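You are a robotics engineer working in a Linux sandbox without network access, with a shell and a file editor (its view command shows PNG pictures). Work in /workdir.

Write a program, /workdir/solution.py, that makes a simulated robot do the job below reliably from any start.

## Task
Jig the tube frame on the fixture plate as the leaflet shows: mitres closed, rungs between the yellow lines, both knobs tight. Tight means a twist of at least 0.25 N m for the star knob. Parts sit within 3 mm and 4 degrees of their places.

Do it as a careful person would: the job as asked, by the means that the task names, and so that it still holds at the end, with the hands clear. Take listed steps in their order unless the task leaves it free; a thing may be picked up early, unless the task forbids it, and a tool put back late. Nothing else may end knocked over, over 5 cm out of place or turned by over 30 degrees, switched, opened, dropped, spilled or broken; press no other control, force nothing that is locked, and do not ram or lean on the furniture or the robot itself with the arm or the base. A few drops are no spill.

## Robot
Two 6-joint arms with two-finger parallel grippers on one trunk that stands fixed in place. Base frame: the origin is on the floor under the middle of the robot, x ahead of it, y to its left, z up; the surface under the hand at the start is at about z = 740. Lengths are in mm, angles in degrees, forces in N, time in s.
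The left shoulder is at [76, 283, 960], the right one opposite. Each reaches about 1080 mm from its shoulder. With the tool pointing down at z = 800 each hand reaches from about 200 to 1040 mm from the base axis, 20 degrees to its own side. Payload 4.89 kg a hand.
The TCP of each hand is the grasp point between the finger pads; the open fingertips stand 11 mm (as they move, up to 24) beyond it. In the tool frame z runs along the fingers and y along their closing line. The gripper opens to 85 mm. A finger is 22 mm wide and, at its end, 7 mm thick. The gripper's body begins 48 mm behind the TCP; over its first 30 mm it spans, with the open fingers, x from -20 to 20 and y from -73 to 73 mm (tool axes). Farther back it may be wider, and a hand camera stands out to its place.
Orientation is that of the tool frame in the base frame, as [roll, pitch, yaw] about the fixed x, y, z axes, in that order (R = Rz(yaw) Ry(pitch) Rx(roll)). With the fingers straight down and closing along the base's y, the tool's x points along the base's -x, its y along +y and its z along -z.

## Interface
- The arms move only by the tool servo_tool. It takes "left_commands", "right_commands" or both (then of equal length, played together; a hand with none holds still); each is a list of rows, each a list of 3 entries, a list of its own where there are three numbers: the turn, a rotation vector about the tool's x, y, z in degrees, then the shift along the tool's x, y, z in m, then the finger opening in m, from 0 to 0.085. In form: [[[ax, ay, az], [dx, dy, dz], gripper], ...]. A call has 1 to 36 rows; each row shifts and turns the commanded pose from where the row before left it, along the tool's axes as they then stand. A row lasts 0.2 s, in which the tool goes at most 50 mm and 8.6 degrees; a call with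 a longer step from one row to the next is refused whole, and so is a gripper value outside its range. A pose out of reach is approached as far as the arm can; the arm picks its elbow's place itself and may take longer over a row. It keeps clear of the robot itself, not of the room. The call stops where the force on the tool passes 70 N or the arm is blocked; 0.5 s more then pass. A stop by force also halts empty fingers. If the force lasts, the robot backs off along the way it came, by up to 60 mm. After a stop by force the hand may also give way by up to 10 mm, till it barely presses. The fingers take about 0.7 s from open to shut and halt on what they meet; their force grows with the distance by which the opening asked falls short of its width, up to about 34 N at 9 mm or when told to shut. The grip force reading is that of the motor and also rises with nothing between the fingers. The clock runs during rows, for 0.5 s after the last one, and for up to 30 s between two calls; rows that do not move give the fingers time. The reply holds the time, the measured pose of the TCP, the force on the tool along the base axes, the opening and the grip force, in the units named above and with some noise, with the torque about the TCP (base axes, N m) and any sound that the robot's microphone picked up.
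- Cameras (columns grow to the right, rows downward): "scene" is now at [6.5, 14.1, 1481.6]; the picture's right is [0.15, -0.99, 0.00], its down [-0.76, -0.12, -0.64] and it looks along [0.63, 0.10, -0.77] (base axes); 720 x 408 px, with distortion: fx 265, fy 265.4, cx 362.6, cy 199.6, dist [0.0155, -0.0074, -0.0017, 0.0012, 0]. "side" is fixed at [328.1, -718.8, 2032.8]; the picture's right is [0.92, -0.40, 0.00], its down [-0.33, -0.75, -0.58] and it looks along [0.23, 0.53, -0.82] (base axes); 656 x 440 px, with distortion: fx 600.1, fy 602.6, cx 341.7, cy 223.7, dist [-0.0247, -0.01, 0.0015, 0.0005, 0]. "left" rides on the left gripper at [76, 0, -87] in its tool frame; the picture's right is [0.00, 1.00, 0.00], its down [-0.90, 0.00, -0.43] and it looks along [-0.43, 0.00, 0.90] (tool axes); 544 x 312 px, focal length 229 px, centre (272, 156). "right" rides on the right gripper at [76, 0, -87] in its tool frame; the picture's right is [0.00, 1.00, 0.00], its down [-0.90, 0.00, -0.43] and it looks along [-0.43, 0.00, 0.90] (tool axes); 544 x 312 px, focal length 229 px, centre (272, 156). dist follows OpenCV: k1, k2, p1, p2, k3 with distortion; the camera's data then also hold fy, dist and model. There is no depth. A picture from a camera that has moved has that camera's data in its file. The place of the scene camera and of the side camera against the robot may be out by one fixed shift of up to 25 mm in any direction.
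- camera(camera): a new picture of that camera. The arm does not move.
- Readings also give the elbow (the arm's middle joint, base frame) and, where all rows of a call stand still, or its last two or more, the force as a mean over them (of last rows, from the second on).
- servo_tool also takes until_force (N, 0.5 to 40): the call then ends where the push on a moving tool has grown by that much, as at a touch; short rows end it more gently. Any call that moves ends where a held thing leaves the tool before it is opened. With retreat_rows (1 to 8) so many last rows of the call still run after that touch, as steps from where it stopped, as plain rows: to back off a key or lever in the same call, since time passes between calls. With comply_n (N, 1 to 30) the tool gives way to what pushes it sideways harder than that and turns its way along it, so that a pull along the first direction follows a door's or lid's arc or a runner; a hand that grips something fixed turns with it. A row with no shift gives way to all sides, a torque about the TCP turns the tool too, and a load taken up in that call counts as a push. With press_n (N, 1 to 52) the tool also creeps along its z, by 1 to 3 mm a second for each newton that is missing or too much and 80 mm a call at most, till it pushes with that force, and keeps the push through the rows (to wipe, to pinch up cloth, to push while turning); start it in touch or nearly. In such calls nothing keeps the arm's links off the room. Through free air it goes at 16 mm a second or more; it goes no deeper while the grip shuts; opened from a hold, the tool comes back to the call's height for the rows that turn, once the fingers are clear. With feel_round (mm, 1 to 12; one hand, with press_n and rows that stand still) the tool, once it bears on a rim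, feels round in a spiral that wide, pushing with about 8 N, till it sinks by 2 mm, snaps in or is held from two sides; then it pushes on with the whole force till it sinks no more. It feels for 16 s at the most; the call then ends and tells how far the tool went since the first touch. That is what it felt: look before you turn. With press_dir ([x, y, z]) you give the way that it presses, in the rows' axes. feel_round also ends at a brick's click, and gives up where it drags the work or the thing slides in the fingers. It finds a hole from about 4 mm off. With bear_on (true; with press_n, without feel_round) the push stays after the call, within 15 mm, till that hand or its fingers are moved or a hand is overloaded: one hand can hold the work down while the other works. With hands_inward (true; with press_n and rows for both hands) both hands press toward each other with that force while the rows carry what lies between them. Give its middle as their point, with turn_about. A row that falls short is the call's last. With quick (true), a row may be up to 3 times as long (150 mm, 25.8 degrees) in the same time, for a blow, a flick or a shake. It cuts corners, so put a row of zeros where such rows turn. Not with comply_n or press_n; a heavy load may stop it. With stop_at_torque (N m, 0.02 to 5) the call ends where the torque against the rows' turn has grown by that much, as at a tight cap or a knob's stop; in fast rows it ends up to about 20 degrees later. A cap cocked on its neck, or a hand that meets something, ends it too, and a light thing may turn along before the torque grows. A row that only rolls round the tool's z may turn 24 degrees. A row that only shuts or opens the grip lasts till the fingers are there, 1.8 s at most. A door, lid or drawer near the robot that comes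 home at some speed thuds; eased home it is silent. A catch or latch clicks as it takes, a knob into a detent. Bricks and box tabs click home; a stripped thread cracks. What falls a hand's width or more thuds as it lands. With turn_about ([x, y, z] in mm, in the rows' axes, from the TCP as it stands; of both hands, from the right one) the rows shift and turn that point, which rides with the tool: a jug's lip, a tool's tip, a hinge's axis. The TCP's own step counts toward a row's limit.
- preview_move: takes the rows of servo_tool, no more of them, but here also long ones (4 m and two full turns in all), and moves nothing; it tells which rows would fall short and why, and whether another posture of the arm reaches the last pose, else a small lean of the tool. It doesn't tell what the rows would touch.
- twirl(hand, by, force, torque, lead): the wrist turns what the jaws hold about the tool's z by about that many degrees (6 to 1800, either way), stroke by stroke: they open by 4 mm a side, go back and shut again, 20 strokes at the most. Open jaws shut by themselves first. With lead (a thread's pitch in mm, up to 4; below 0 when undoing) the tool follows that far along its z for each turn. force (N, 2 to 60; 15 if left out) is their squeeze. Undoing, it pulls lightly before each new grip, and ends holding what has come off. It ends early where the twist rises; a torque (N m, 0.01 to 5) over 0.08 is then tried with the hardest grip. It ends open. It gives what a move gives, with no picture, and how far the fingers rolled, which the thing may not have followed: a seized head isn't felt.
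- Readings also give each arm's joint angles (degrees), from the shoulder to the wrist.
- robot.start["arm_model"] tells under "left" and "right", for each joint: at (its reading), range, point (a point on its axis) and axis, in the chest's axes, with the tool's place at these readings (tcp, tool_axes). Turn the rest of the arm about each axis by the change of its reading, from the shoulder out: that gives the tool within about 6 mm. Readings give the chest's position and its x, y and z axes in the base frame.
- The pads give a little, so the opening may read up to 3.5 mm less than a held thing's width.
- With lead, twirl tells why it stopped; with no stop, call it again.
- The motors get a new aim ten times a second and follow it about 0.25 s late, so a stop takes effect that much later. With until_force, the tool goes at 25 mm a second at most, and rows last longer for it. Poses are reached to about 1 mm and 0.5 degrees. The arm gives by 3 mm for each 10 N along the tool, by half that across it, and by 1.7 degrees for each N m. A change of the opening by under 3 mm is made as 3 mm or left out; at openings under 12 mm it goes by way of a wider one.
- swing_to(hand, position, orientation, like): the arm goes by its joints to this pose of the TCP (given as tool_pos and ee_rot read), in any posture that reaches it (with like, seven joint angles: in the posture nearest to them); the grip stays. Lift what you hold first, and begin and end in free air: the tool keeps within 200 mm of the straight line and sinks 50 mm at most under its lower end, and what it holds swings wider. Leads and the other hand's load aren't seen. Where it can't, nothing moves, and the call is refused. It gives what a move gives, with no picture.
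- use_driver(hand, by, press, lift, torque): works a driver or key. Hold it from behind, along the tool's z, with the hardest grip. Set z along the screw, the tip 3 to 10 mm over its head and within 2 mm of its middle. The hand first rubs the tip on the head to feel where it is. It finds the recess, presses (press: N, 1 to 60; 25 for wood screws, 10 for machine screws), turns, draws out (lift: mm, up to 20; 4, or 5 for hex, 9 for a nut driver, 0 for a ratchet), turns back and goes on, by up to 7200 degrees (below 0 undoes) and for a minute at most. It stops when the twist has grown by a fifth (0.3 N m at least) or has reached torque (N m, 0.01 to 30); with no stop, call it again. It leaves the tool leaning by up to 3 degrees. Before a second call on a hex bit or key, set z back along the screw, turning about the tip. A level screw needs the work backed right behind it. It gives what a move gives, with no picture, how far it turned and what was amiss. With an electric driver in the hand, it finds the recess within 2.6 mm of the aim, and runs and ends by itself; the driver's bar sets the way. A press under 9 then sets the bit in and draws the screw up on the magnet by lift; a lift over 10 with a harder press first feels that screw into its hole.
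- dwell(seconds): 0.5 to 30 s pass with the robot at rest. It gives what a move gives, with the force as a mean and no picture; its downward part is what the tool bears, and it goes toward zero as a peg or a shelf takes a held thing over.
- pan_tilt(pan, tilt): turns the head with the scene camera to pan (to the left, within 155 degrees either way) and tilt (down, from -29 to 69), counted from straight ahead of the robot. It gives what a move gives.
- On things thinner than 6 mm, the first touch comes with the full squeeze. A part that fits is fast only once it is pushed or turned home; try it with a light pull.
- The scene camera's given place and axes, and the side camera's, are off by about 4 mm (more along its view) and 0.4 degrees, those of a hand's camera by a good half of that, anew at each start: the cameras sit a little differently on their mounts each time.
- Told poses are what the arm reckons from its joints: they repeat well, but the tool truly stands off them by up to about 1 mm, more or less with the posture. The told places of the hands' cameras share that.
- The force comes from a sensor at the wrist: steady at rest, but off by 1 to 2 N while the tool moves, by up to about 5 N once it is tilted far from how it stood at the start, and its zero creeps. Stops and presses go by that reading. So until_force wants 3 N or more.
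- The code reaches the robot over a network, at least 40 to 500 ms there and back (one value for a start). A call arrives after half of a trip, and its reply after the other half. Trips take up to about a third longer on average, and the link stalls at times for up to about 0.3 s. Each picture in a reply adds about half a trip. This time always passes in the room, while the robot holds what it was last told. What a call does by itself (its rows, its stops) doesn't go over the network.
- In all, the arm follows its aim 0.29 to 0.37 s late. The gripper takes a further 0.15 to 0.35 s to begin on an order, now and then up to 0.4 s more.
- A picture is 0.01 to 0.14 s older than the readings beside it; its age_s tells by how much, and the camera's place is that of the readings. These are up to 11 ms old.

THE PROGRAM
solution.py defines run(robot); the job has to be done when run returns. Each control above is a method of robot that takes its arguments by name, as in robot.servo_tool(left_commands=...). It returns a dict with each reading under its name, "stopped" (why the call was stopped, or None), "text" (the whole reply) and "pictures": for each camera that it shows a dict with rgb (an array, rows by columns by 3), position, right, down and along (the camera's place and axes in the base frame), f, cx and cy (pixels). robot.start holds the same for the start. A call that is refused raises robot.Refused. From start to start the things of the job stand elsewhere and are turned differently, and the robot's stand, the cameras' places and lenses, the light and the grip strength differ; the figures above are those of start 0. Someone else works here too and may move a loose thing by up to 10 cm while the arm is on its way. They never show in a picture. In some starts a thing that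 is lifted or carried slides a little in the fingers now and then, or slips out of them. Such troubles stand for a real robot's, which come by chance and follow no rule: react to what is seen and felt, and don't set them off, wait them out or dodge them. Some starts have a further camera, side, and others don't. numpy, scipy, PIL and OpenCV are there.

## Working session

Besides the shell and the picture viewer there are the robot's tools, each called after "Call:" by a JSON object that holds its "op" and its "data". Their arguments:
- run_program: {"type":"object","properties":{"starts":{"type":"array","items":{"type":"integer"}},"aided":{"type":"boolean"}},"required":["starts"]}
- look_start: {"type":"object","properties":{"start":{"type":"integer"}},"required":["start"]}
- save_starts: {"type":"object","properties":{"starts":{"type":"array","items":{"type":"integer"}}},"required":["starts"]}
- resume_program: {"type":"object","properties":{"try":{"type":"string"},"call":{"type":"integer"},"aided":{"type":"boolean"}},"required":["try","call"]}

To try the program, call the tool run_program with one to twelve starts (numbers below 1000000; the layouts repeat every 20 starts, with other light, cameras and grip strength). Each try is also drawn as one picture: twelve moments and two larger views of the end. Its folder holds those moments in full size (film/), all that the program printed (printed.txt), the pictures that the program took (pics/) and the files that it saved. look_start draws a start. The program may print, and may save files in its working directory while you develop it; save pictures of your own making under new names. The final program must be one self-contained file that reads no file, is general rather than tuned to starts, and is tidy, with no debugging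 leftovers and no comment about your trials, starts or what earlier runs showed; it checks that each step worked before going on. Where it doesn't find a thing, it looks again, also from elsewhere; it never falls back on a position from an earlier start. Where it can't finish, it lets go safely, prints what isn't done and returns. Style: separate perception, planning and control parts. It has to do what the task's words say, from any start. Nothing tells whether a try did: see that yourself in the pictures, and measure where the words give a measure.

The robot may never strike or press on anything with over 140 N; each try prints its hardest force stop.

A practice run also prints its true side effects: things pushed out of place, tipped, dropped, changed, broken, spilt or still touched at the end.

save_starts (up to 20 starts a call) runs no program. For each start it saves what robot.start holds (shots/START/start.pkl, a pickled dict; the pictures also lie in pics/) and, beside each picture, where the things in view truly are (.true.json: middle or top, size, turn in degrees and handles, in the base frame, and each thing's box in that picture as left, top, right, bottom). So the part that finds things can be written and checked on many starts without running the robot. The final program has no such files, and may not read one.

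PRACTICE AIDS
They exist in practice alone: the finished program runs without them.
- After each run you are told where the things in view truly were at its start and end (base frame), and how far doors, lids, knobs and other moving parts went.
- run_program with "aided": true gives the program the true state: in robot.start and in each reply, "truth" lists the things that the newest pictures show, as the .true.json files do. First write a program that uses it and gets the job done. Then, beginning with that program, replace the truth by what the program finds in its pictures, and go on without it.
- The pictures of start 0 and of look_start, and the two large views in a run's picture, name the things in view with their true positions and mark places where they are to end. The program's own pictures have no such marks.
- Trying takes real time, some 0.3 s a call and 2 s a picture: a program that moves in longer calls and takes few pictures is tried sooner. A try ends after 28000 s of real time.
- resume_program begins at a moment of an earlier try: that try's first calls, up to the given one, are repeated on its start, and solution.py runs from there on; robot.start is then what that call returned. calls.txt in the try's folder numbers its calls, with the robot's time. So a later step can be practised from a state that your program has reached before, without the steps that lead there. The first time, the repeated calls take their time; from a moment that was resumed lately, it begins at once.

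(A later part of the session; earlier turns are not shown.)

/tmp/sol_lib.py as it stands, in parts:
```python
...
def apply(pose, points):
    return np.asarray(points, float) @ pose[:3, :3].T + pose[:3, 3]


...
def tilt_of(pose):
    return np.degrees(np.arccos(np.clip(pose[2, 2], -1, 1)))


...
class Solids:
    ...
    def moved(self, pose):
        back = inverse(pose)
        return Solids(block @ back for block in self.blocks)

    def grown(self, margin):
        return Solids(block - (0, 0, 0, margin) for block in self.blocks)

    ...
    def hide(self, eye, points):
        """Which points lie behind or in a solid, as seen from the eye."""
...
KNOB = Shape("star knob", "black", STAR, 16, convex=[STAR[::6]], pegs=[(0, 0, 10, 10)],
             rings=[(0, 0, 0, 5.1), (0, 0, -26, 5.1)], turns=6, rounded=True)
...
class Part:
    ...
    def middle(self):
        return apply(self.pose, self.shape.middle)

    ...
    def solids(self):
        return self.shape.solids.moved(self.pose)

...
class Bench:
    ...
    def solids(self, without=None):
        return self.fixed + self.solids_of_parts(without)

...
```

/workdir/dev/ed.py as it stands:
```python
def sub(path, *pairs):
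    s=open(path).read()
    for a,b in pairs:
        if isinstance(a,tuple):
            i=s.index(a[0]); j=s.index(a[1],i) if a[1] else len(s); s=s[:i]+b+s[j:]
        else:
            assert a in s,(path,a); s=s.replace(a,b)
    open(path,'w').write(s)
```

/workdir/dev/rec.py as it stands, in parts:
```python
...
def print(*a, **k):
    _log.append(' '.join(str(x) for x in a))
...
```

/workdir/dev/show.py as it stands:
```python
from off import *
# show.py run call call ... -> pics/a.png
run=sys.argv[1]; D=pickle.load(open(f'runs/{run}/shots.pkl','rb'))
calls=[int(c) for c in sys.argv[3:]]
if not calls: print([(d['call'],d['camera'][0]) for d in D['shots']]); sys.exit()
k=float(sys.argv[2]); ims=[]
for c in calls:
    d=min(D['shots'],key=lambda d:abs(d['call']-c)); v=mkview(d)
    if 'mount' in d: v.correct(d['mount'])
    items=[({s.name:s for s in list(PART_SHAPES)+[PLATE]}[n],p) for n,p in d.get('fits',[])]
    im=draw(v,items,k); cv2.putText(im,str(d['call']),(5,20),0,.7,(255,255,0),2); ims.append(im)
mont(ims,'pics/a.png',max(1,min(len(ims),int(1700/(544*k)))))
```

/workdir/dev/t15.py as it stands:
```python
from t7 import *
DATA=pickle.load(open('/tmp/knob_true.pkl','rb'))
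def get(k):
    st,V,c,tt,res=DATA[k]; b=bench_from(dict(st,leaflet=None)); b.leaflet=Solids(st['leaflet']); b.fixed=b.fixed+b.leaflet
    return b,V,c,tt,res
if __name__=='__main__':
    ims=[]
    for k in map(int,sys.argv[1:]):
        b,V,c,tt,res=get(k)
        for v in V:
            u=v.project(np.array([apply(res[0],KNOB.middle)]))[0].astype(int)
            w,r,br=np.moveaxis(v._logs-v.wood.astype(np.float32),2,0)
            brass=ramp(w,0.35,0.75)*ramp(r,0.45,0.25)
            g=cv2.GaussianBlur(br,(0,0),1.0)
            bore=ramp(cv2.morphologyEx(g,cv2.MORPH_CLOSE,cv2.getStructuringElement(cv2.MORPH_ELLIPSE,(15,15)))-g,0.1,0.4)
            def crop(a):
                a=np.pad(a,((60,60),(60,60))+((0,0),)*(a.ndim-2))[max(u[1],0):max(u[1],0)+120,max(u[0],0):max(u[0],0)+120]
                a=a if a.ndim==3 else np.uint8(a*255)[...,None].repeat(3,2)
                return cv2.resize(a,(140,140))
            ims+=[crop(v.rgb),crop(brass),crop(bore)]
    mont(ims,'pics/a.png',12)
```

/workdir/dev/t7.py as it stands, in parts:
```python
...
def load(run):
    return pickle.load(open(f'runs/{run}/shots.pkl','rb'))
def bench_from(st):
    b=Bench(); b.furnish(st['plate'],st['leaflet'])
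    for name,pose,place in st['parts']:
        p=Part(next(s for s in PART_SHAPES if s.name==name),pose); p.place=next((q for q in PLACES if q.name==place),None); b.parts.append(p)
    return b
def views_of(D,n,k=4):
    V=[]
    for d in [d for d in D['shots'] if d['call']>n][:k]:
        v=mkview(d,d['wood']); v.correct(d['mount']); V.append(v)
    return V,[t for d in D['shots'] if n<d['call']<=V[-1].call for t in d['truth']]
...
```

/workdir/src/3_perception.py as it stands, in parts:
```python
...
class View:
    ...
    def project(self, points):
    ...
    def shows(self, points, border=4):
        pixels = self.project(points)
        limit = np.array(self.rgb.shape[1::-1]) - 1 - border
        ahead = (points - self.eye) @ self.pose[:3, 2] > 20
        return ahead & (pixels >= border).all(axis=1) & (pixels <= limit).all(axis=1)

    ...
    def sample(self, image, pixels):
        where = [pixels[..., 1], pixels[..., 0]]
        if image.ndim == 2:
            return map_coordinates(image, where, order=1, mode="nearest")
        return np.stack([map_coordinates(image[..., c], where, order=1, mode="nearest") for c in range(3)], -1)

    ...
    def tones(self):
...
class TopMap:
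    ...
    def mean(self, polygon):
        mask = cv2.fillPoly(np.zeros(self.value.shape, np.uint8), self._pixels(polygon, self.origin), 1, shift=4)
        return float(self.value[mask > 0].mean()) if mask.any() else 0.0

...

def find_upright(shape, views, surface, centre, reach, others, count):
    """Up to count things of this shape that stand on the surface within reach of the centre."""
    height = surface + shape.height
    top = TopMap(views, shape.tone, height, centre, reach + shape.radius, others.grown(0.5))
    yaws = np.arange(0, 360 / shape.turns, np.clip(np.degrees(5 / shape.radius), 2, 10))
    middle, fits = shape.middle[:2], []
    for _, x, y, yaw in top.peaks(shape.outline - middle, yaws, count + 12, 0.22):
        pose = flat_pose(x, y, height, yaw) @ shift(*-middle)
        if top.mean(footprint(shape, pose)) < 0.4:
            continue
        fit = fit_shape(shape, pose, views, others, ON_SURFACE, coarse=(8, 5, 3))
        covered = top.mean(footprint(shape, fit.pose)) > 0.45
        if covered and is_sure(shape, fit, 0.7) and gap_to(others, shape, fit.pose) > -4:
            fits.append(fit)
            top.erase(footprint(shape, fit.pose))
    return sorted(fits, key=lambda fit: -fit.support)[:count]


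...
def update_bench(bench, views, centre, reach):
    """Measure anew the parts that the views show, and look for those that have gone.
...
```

```bash
cd /workdir && for r in $(ls runs | tail -3); do echo "== $r"; grep -v "^    \(settle\|plate\|twirl\|slid\)\|^     check\|  found\|TROUBLE\|torque asked" runs/$r/log.txt | cut -c1-170 | head -70; done
```

```text
== 031_start0
  fallen star knob [662.3  67.7 774.3] tilt 177.6 s0.72 w0.96 n133
  fallen star knob [622.7 -80.7 796.8] tilt 4.0 s0.62 w0.75 n262
[63] right star knob: left stage cost 2.1 [663.  68. 774.]
    confirm [-0.1  -0.15  6.9 ] s0.80 w1.00 n48
    closed w38.8 [-0.3  0.1  0.6] [ 0.   -0.01 -0.01] [ 0.09 -0.48 -0.27  0.11  0.43 -0.05]
    held0 [-0.51  0.27  1.37  0.28 -3.8  -7.02] s0.71 w1.00 n57
  fallen star knob [461.5   1.  752.4] tilt 177.8 s0.99 w1.00 n228
[128] right star knob: left stage cost 15.0 [461.   1. 752.]
    confirm [-0.16  0.74  0.16] s1.00 w1.00 n53
    closed w39.2 [-2.   0.9 -0.7] [-0.01 -0.11 -0.15] [ 0.1  -0.36 -0.23 -0.09  0.16  0.2 ]
    held0 [ 0.86 -0.11 -0.38 -0.01  0.76  0.29] s0.88 w1.00 n57
  fallen star knob [454.1   3.3 758.9] tilt 90.1 s0.99 w1.00 n183
       true star knob [454.0, 3.0, 759.0] 179.0 90
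       true star knob [624.0, -82.0, 802.0] 80.0 50
    short [-4.39  2.59 -1.   -0.4  -0.1   0.49]
[194] right star knob: left stage cost 6.5 [454.   3. 759.]
    confirm [-0.22  0.22 -0.  ] s1.00 w1.00 n59
    closed w39.2 [-2.4  0.  -0.2] [ 0.06 -0.14 -0.34] [-0.41 -0.11 -0.2  -0.14 -0.04 -0.38]
    held0 [ 0.5   0.02  0.45 -0.02 -0.33  0.  ] s0.83 w1.00 n62
  fallen star knob [1029.3  535.5  762.6] tilt 121.3 s0.64 w0.67 n148
[250] right star knob: left stage cost 2.8 [1029.  536.  763.]
    confirm [ 1.08  1.04 -1.1 ] s0.72 w0.83 n24
    met [-0.5  -0.34 -9.49 -0.03  0.22  0.16] [-0.4 -0.9  0.4] [0.12 0.   0.03]
Looking again, as the fingers met something.
  fallen star knob [1048.   535.6  759.9] tilt 53.8 s0.61 w1.00 n149
[273] right star knob: left stage cost 3.7 [1048.  536.  760.]
    confirm [ 0.03  2.88 15.33] s0.75 w1.00 n15
    met [  0.66  -0.32 -21.69  -0.07  -0.12  -0.13] [ 0.3 -1.1  0.3] [0.15 0.06 0.06]
Looking again, as the fingers met something.
  fallen star knob [1040.6  530.7  759.2] tilt 123.3 s0.84 w1.00 n96
[296] right star knob: left stage cost 3.4 [1041.  531.  759.]
    confirm [-0.48 -0.67  1.18] s0.80 w0.83 n24
    met [  0.34  -0.46 -13.32   0.11  -0.18  -0.07] [-0.4 -0.7  1. ] [ 0.07  0.04 -0.03]
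Looking again, as the fingers met something.
  fallen star knob [1046.5  572.4  756.2] tilt 50.0 s0.74 w1.00 n119
[319] right star knob: left stage cost 3.7 [1046.  572.  756.]
    confirm [ 1.75 -1.63 -2.19] s0.67 w1.00 n24
    met [  1.42  -0.26 -18.93  -0.23   0.13   0.19] [-0.1 -1.   0.1] [ 0.13 -0.02  0.04]
Looking again, as the fingers met something.
  fallen star knob [1047.2  570.5  754.2] tilt 56.5 s0.88 w1.00 n91
  fallen star knob [624.1 -82.  801.2] tilt 48.9 s0.83 w1.00 n150
[389] right star knob: right stage cost 6.8 [624. -82. 801.]
    confirm [-0.38  0.29  0.37] s0.91 w1.00 n60
    closed w39.2 [-1.   0.1  0.5] [ 0.   -0.15  0.01] [-0.9  -0.18  0.07 -0.16 -0.23  0.22]
    held0 [ 0.65 -0.24  0.43  0.03  0.7  -0.71] s0.89 w1.00 n62
[400] right star knob: left direct cost 0.0 [ 460. -180.  753.]
    confirm [-0.49  0.94  1.61] s1.00 w1.00 n47
    closed w39.2 [ 0.  -0.5 -0.6] [ 0.08  0.01 -0.02] [ 0.08  0.13  0.1   0.   -0.   -0.09]
    held0 [-0.17  0.14 -0.09 -0.07  0.47  0.3 ] s0.89 w1.00 n52
    held1 [-0.16  0.06 -0.1  -0.06  0.41 -0.13] s0.94 w1.00 n52 w39.2 [-0.7 -0.2 -1.1] [ 0.01 -0.09 -0.02]
    stop gap 9.5 [-0.14  0.08  9.45 -0.02  0.05 -0.17] [-0.6 -0.6 -0.5] [ 0.02 -0.06 -0.02]
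    pull 0.0 [ 4.1 -1.6 -7.6]
    seated [ 0.11 -0.18 15.99] s0.83 w1.00 n48
[421] left star knob: left direct cost 0.0 [459. 181. 753.]
    confirm [ 0.07  0.16 -0.3 ] s1.00 w1.00 n54
    closed w39.2 [-0.1 -0.2 -1.1] [ 0.04 -0.02  0.  ] [ 0.57 -0.31  0.12  0.3   0.    0.31]
    held0 [-0.68  0.15 -0.37  0.06  0.34 -0.28] s0.91 w1.00 n54
    held1 [-0.28  0.25  0.05  0.06  0.49 -0.27] s0.84 w1.00 n54 w39.2 [-0.2 -0.5 -1.5] [ 0.05 -0.03 -0.02]
    stop gap 9.4 [ 0.02  0.1   9.38  0.08 -0.11 -0.07] [ 0.1  0.  -0.8] [ 0.03 -0.01 -0.01]
    pull 0.1 [  1.2   1.9 -10.2]
    seated [ 0.2   0.06 22.75] s0.86 w1.00 n52
The frame is jigged and both knobs are tight.
rss 351 cpu 347
== 032_start13
  fallen star knob [662.2 -70.7 785.8] tilt 121.1 s0.73 w1.00 n166
[8] right rung: right stage cost 6.0 [662. -71. 786.]
    confirm [ 0.02 -0.34 -1.69] s0.66 w1.00 n53
    closed w37.1 [-0.3  0.   0.6] [0.03 0.   0.03] [-0.28  0.16 -0.24  0.06 -0.35 -0.16]
    held0 [-0.74 -0.02  0.46  0.    0.71  1.87] s0.50 w0.90 n58
Looking again, as the star knob isn't held as planned.
  fallen star knob [697.8  -3.4 782. ] tilt 88.5 s0.66 w1.00 n128
       true star knob [708.0, -4.0, 782.0] -92.0 90
       true star knob [663.0, -71.0, 785.0] 167.0 122
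[25] right rung: right stage cost 6.1 [698.  -3. 782.]
    confirm [ 0.28  0.12 -0.04] s0.55 w1.00 n41
    closed w25.9 [-0.3  0.2  0.9] [-0.05  0.    0.03] [ 0.08  0.48 -0.45  0.3   0.04 -0.37]
    held0 [-0.2  -0.14 -0.04 -0.02  0.01 -0.82] s0.09 w0.17 n25
Looking again, as the star knob isn't held as planned.
  fallen star knob [663.3 -70.9 785.3] tilt 121.3 s0.80 w1.00 n126
       true star knob [697.0, -7.0, 781.0] -91.0 90
       true star knob [663.0, -71.0, 785.0] 167.0 122
[43] right rung: left stage cost 6.2 [663. -71. 785.]
    confirm [ 0.37 -0.28 -0.37] s1.00 w1.00 n30
    closed w37.4 [-0.3  0.5  0.3] [-0.1  -0.06  0.  ] [ 0.67 -0.53 -0.13 -0.16 -0.26  0.03]
    held0 [-0.54  0.06 -0.07 -0.02  0.28 -1.17] s0.51 w1.00 n42
  fallen star knob [462.7   0.2 759.3] tilt 88.6 s0.99 w1.00 n164
       true star knob [463.0, 0.0, 760.0] -121.0 90
[63] right rung: right direct cost 0.0 [675. -42. 775.]
    confirm [ 0.91  0.26 -0.1 ] s0.75 w1.00 n116
    met [  1.92   0.72 -24.3    0.3   -0.1   -0.08] [-0.3  0.4  1.2] [-0.1  -0.04  0.02]
Looking again, as the fingers met something.
  fallen rung [674.7 -42.4 775. ] tilt 0.6 s0.76 w1.00 n464
       true square-cut rung [675.0, -43.0, 774.0] -4.0 0
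       true square-cut rung [675.0, 50.0, 774.0] -180.0 0
[79] right rung: left direct cost 0.0 [675. -42. 775.]
    confirm [ 0.13 -0.25 -0.09] s0.75 w1.00 n116
    met [ -1.04   0.95 -24.57   0.08   0.13  -0.22] [-0.1  0.4 -0.2] [-0.1  -0.02  0.01]
Looking again, as the fingers met something.
  fallen rung [674.6 -42.7 774.5] tilt 2.1 s0.84 w1.00 n464
       true square-cut rung [675.0, -43.0, 774.0] -4.0 0
       true square-cut rung [675.0, 50.0, 774.0] -180.0 0
[141] right rung: right direct cost 0.0 [675. -43. 775.]
    confirm [-0.3   0.31  0.23] s0.75 w1.00 n116
    met [  1.02   0.56 -25.58  -0.25  -0.01  -0.19] [ 0.2 -0.4  1.4] [0.04 0.02 0.04]
Looking again, as the fingers met something.
  fallen rung [674.7 -42.4 774.9] tilt 0.9 s0.76 w1.00 n464
       true square-cut rung [675.0, -43.0, 774.0] -4.0 0
       true square-cut rung [675.0, 50.0, 774.0] -180.0 0
[157] right rung: left direct cost 0.8 [675. -42. 775.]
    confirm [-0.29  0.27 -0.04] s0.97 w1.00 n116
    closed w24.8 [-0.4  0.5  0.2] [-0.09 -0.04  0.01] [ 0.3   0.58  0.16  0.05 -0.15  0.06]
    held0 [-0.41  0.18 -0.21  0.04  0.27 -0.06] s0.92 w1.00 n90
    held1 [-0.34  0.41  0.03  0.05 -0.14 -0.01] s0.85 w1.00 n91 w24.8 [-0.1  0.  -0.5] [-0.01 -0.02  0.01]
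    stop gap 0.5 [ 0.47 -0.01  0.54 -0.06  0.05 -0.12] [-0.1 -0.1  0.3] [ 0.02 -0.08  0.02]
    seated [-0.    0.08  0.02] s1.00 w0.00 n98
  fallen star knob [697.2  -2.2 782.4] tilt 91.0 s0.87 w1.00 n124
[183] right star knob: right stage cost 6.9 [461.   0. 759.]
    confirm [-0.46  0.26 -0.01] s0.91 w1.00 n61
    closed w39.2 [ 0.7 -0.6  1.2] [0.17 0.29 0.06] [ 0.1   0.38 -0.64 -0.03  0.26  0.06]
    held0 [ 0.25 -0.62  0.44  0.02  1.05 -1.32] s0.68 w1.00 n62
[194] right star knob: right stage cost 19.5 [697.  -2. 782.]
    confirm [0.36 0.39 0.01] s0.67 w1.00 n57
    closed w38.5 [ 0.6 -0.4  1.1] [0.07 0.19 0.07] [-0.35  0.43 -0.06  0.3   0.09  0.19]
    held0 [ 3.67  0.33 -0.43 -0.14 -4.17  0.01] s0.36 w0.83 n47
Looking again, as the star knob isn't held as planned.
  fallen star knob [697.1  -0.5 781.9] tilt 89.6 s0.74 w1.00 n126
       true star knob [697.0, -1.0, 781.0] -89.0 90
[221] right star knob: right stage cost 15.8 [697.  -1. 782.]
    confirm [-1.1  -0.06 19.99] s0.48 w0.83 n61
    closed w38.2 [-0.2 -0.3  1.8] [0.04 0.22 0.09] [ 0.2   0.02 -0.43 -0.26 -0.13 -0.05]
    held0 [ 1.1  -0.42  0.39 -0.01 -0.34 -3.31] s0.49 w0.86 n39
Looking again, as the star knob isn't held as planned.
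  fallen star knob [697.8  -0.6 780.7] tilt 90.9 s0.83 w1.00 n122
       true star knob [697.0, -1.0, 781.0] -89.0 90
== 033_start13
  fallen star knob [719.  -18.1 782.3] tilt 90.3 s0.75 w1.00 n189
[9] right rung: left stage cost 5.4 [719. -18. 782.]
    confirm [ 0.29 -0.53 -0.  ] s0.78 w1.00 n54
    met [ 0.84 -0.29 -4.66  0.33  0.2   0.02] [0.3 0.  1.7] [-0.12  0.15 -0.01]
Looking again, as the fingers met something.
  fallen star knob [718.6 -18.  782.1] tilt 91.2 s0.87 w1.00 n163
       true star knob [650.0, -19.0, 778.0] -143.0 44
       true star knob [719.0, -18.0, 782.0] 177.0 92
[24] right rung: left stage cost 5.2 [719. -18. 782.]
    confirm [ 0.01  0.01 -0.  ] s0.68 w0.83 n54
    met [ 0.64  0.71 -3.73  0.01 -0.17 -0.18] [-0.1 -0.8  2.8] [-0.01  0.17  0.05]
Looking again, as the fingers met something.
  fallen star knob [718.8 -17.9 781.9] tilt 91.4 s0.84 w1.00 n162
       true star knob [651.0, -19.0, 778.0] -143.0 44
       true star knob [719.0, -18.0, 782.0] 177.0 92
[40] right rung: right stage cost 5.4 [719. -18. 782.]
    confirm [-0.43 -0.72 -0.02] s0.70 w1.00 n60
    met [-0.19 -0.71 -4.6  -0.03  0.02 -0.12] [0.3 0.1 1.1] [-0.01  0.18  0.03]
Looking again, as the fingers met something.
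  fallen star knob [652.5 -19.  778.5] tilt 45.2 s0.76 w0.96 n225
       true star knob [652.0, -19.0, 778.0] -144.0 44
       true star knob [719.0, -18.0, 782.0] 177.0 92
[56] right rung: left stage cost 11.7 [653. -19. 778.]
    confirm [0.34 0.34 0.71] s0.76 w1.00 n53
    closed w39.6 [ 0.6  1.  -1.2] [-0.15  0.14  0.07] [-0.16 -0.05 -1.05 -0.31 -0.13 -0.4 ]
    held0 [ 4.12  0.37  1.91  0.08 -3.89 -1.18] s0.50 w0.70 n56
[66] right rung: left stage cost 2.6 [675. -53. 775.]
    confirm [-0.34 -0.03  0.01] s0.75 w1.00 n116
    met [  1.28  -0.5  -22.81  -0.1    0.1   -0.07] [-1.4  0.3  0.2] [-0.03  0.08  0.04]
Looking again, as the fingers met something.
  fallen rung [674.7 -53.6 774.7] tilt 1.7 s0.80 w1.00 n464
  fallen star knob [688.6 -18.1 782. ] tilt 89.4 s0.86 w1.00 n150
       true square-cut rung [675.0, -54.0, 774.0] -2.0 0
       true square-cut rung [675.0, 51.0, 774.0] 180.0 0
  fallen star knob [689.  -19.6 781.7] tilt 86.0 s0.69 w1.00 n133
[128] right rung: right stage cost 16.9 [689. -20. 782.]
    confirm [0.85 0.34 0.25] s0.90 w1.00 n25
    closed w38.5 [-0.7  0.8  0.7] [-0.17 -0.06 -0.07] [ 0.25  0.24  0.38  0.02 -0.14 -0.22]
    held0 [ 1.12  0.17  0.22 -0.04  0.16  0.8 ] s1.00 w1.00 n21
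[138] right rung: right stage cost 2.6 [675. -54. 775.]
    confirm [-0.5   0.12  0.28] s0.75 w1.00 n116
    closed w25.2 [0.2 0.8 0.1] [-0.12 -0.01  0.07] [ 0.15  0.25 -0.12  0.13  0.14 -0.32]
    held0 [ 1.61  0.03 -0.85 -0.03 -4.02 -0.04] s0.93 w1.00 n90
[148] right rung: right direct cost 0.0 [460.   0. 752.]
    confirm [ 0.61  0.66 -0.21] s1.00 w1.00 n116
    closed w24.8 [ 0.2 -0.1  0.8] [-0.03  0.04  0.05] [ 0.03 -0.23 -0.61  0.1  -0.1  -0.31]
    held0 [ 0.11  0.58  0.89  0.06 -0.7   0.04] s0.92 w1.00 n90
    held1 [ 0.64  0.6   0.4   0.04 -0.14  0.23] s0.84 w1.00 n92 w24.8 [-0.4  0.3  0.2] [-0.04 -0.05  0.02]
    stop gap 0.1 [-0.07  0.99 -0.01  0.06 -0.17 -0.19] [0.4 0.  1.5] [-0.01 -0.02  0.03]
    seated [-0.    0.97 -0.01] s0.98 w0.00 n98
[174] right star knob: right direct cost 0.0 [ 458. -183.  753.]
    confirm [-0.03  0.13  0.35] s1.00 w1.00 n54
    closed w39.2 [0.4 0.8 0.7] [-0.12  0.03  0.05] [-0.13  0.06 -0.19  0.1  -0.2   0.06]
    held0 [-0.02  0.22  0.14 -0.06  0.51  1.19] s0.86 w1.00 n55
    held1 [ 0.23  0.08  0.44 -0.05  0.38  1.02] s0.76 w1.00 n54 w39.2 [-0.2  0.6  0.3] [-0.08 -0.06  0.04]
    stop gap 9.9 [-0.12 -0.32  9.86 -0.18  0.26  0.28] [-0.1  0.4  0.4] [-0.09 -0.06  0.04]
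    pull 3.8 [0.1 0.7 0.3]
    held1 [ 0.74  0.56 -0.03 -0.07 -0.79  0.35] s0.81 w1.00 n54 w39.2 [ 0.3  0.3 -0.3] [-0.04  0.03  0.01]
    stop gap 9.3 [ 0.43 -0.06  9.3   0.04  0.3  -0.13] [0.4 0.8 0.9] [-0.16  0.03  0.03]
    pull 0.0 [  1.    1.8 -11.3]
    seated [ 0.14  0.03 25.36] s0.74 w1.00 n52
[203] left star knob: left direct cost 0.0 [ 460. -270.  753.]
    confirm [ 0.72 -1.74 -9.24] s1.00 w1.00 n52
    closed w39.2 [-0.2  0.4  0. ] [-0.09 -0.02  0.01] [-0.86  0.7  -0.4  -0.    0.1   0.06]
    held0 [ 0.86  0.08 -0.28 -0.01  0.14 -0.25] s0.82 w1.00 n55
    held1 [ 0.94  0.16 -0.05 -0.01  0.11 -0.21] s0.90 w1.00 n55 w39.2 [-0.3  0.1  0.1] [-0.04 -0.04  0.01]
    stop gap 9.0 [ 0.09  0.05  8.98 -0.29 -0.1  -0.21] [ 0.  -0.1  0.1] [0.   0.01 0.02]
    pull 0.0 [  0.4  -1.  -11.5]
    seated [ 0.16 -0.13 15.07] s0.82 w1.00 n52
The frame is jigged and both knobs are tight.
```

```bash
cd /workdir && python3 dev/show.py 031_start0 1.5 253 260 266 299
```

```text
(no output)
```

View /workdir/pics/a.png

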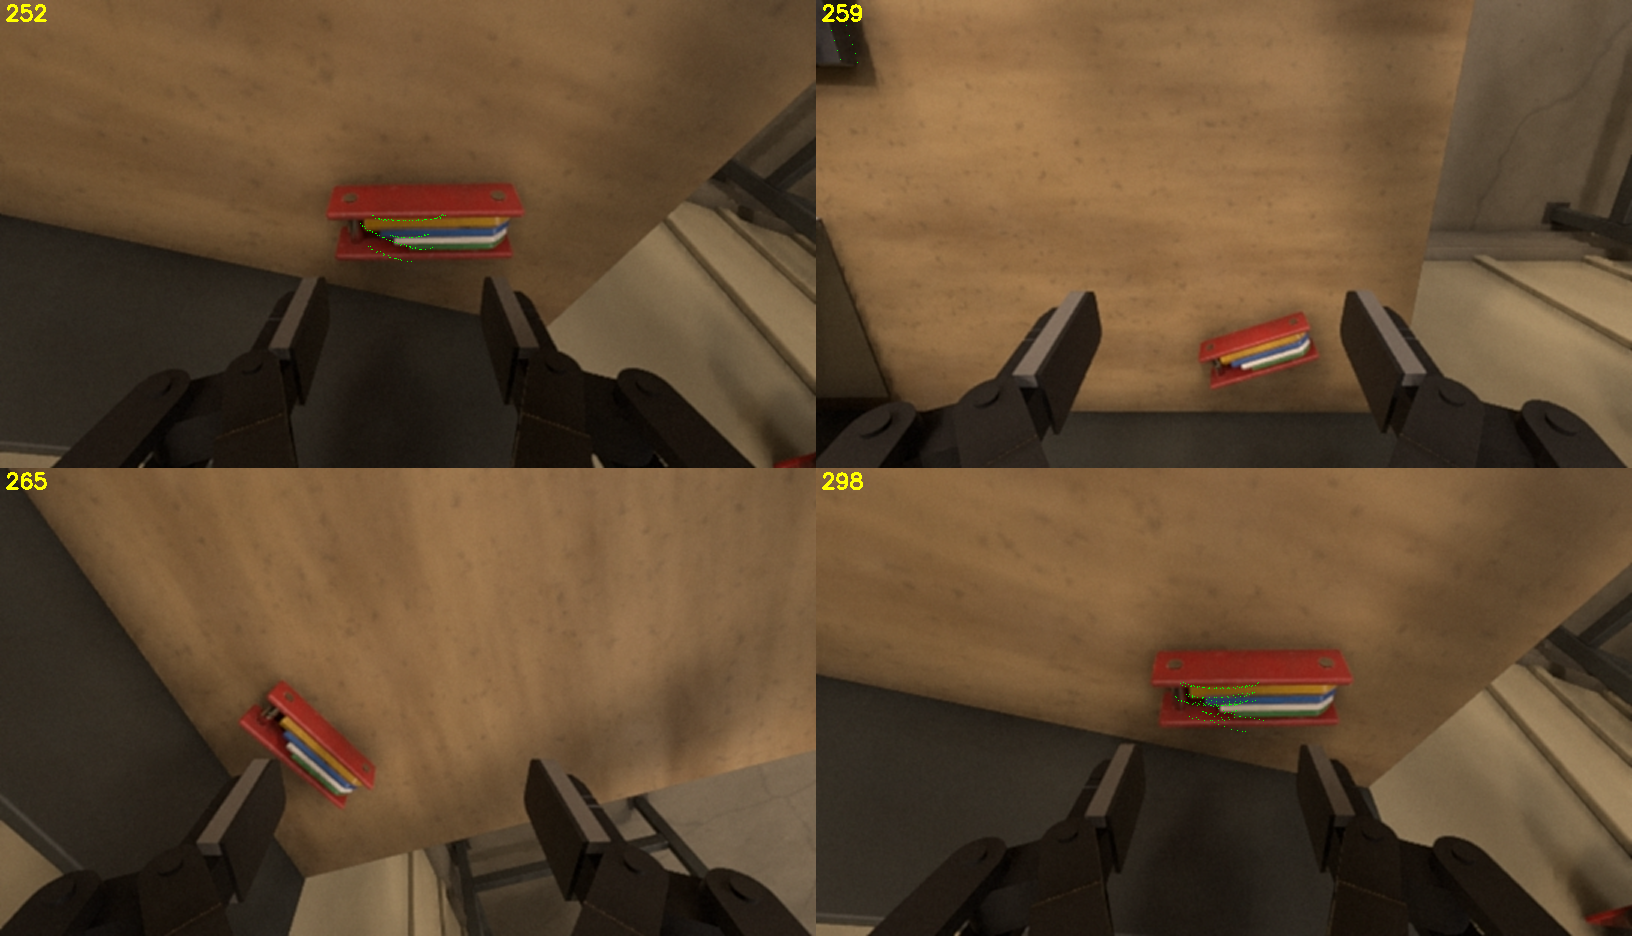

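```bash
cd /workdir && python3 - <<'E'
import sys; sys.path.insert(0,'dev')
from ed import sub
sub('src/3_perception.py',
('''def find_upright(''','''def material_share(shape, pose, views, others):
    """How much of what the views show of a part's skin looks like its material."""
    points, values = apply(pose, shape.skin), []
    for view in views:
        blockers = shape.solids.grown(-1.5).moved(pose) + others + view.fingers
        shown = points[view.shows(points) & ~blockers.hide(view.eye, points)]
        values += list(view.sample(view.tones[shape.tone], view.project(shown)))
    return np.mean(values or [0])


def find_upright('''))
E
cat > /tmp/x.py <<'E'
import sys; sys.path.insert(0,'dev')
from t15 import *
print([round(material_share(KNOB,p,V,b.solids()),2) for k in sorted(DATA) for b,V,c,tt,res in [get(k)] for p in res if [v.__dict__.pop(a,None) for kk in DATA if kk!=k for v in DATA[kk][1] for a in ('colour','paleness','_logs','tones')]])
import io,contextlib
for run in ('031_start0','021_start18','021_start1','021_start19'):
    D=load(run)
    for n,st in list(D['states'].items()):
        if 'review' not in st or n>600: continue
        b=bench_from(st); V,T=views_of(D,n); c=np.r_[st['review'][1][:2],740]; before=list(b.parts)
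        with contextlib.redirect_stdout(io.StringIO()): update_bench(b,V,c,220)
        print(run,n,[(p.shape.name,p.middle.round().tolist(),round(tilt_of(p.pose)),round(material_share(p.shape,p.pose,V,b.solids(p)),2)) for p in b.parts if p not in before],flush=True)
E
python3 /tmp/x.py
```

```text
[np.float32(0.42), np.float32(0.67), np.float32(0.75), np.float32(0.73), np.float32(0.77), np.float32(0.65), np.float32(0.7), np.float32(0.85), np.float32(0.57), np.float32(0.84), np.float32(0.49), np.float32(0.88), np.float32(0.97), np.float32(0.56), np.float32(0.55), np.float32(0.69), np.float32(0.84), np.float32(0.72), np.float32(0.71), np.float32(0.74), np.float32(0.74), np.float32(0.72), np.float32(0.8), np.float32(0.75), np.float32(0.88), np.float32(0.89), np.float32(0.91), np.float32(0.62)]
031_start0 0 [('star knob', [662.0, 67.0, 775.0], 178, np.float32(0.82))]
031_start0 8 [('star knob', [624.0, -81.0, 802.0], 48, np.float32(0.4))]
031_start0 74 [('star knob', [462.0, 1.0, 752.0], 178, np.float32(0.78))]
031_start0 139 [('star knob', [454.0, 3.0, 759.0], 90, np.float32(0.55))]
031_start0 257 [('star knob', [1048.0, 536.0, 760.0], 54, np.float32(0.01))]
031_start0 265 []
031_start0 280 [('star knob', [1053.0, 543.0, 757.0], 53, np.float32(0.01))]
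031_start0 288 []
031_start0 303 [('star knob', [1046.0, 572.0, 756.0], 50, np.float32(0.01))]
031_start0 311 []
031_start0 326 [('star knob', [1048.0, 568.0, 755.0], 57, np.float32(0.01))]
031_start0 380 [('star knob', [624.0, -82.0, 801.0], 49, np.float32(0.37))]
031_start0 441 []
021_start18 51 [('corner stop', [573.0, -342.0, 755.0], 0, np.float32(0.64))]
021_start18 69 [('corner stop', [519.0, -179.0, 755.0], 0, np.float32(0.62))]
021_start18 102 [('corner stop', [609.0, -307.0, 755.0], 0, np.float32(0.58))]
021_start18 164 [('long tube', [727.0, 132.0, 790.0], 6, np.float32(0.97))]
021_start18 300 [('rung', [702.0, -37.0, 788.0], 19, np.float32(0.78))]
021_start18 318 []
021_start18 404 []
021_start18 422 [('clamp bar', [744.0, -123.0, 793.0], 1, np.float32(0.77))]
021_start18 454 [('clamp bar', [792.0, 80.0, 779.0], 28, np.float32(0.79))]
021_start18 508 [('star knob', [754.0, -67.0, 806.0], 90, np.float32(0.4))]
021_start1 52 [('corner stop', [667.0, -253.0, 777.0], 90, np.float32(0.42))]
021_start1 70 [('corner stop', [552.0, -34.0, 755.0], 0, np.float32(0.62))]
021_start1 164 [('long tube', [843.0, 111.0, 786.0], 5, np.float32(0.96))]
021_start1 201 [('long tube', [763.0, 226.0, 774.0], 91, np.float32(0.85))]
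021_start1 212 [('long tube', [763.0, 226.0, 774.0], 92, np.float32(0.86))]
021_start1 223 [('long tube', [763.0, 226.0, 774.0], 88, np.float32(0.87))]
021_start1 234 [('long tube', [753.0, 249.0, 774.0], 92, np.float32(0.84))]
021_start1 253 []
021_start1 346 [('short tube', [775.0, -141.0, 774.0], 89, np.float32(0.81))]
021_start1 366 [('short tube', [571.0, -7.0, 752.0], 92, np.float32(0.72))]
021_start1 385 [('short tube', [566.0, -94.0, 752.0], 0, np.float32(0.8))]
021_start1 420 [('short tube', [768.0, 385.0, 752.0], 0, np.float32(0.75))]
021_start1 476 []
021_start1 493 [('clamp bar', [743.0, -2.0, 793.0], 1, np.float32(0.82))]
021_start1 510 [('clamp bar', [794.0, 25.0, 789.0], 18, np.float32(0.89))]
021_start1 527 [('rung', [774.0, 99.0, 774.0], 0, np.float32(0.7))]
021_start1 562 [('rung', [799.0, 115.0, 789.0], 14, np.float32(0.72))]
021_start19 52 [('corner stop', [658.0, -252.0, 768.0], 26, np.float32(0.79))]
021_start19 69 [('corner stop', [656.0, -209.0, 777.0], 0, np.float32(0.82))]
021_start19 85 [('corner stop', [701.0, -167.0, 777.0], 0, np.float32(0.87))]
021_start19 214 [('short tube', [756.0, -193.0, 787.0], 20, np.float32(0.86))]
021_start19 250 [('short tube', [702.0, 93.0, 787.0], 21, np.float32(0.72))]
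021_start19 307 []
021_start19 326 [('clamp bar', [793.0, -141.0, 793.0], 0, np.float32(0.78))]
021_start19 359 []
021_start19 377 [('star knob', [770.0, -224.0, 797.0], 43, np.float32(0.76))]
```

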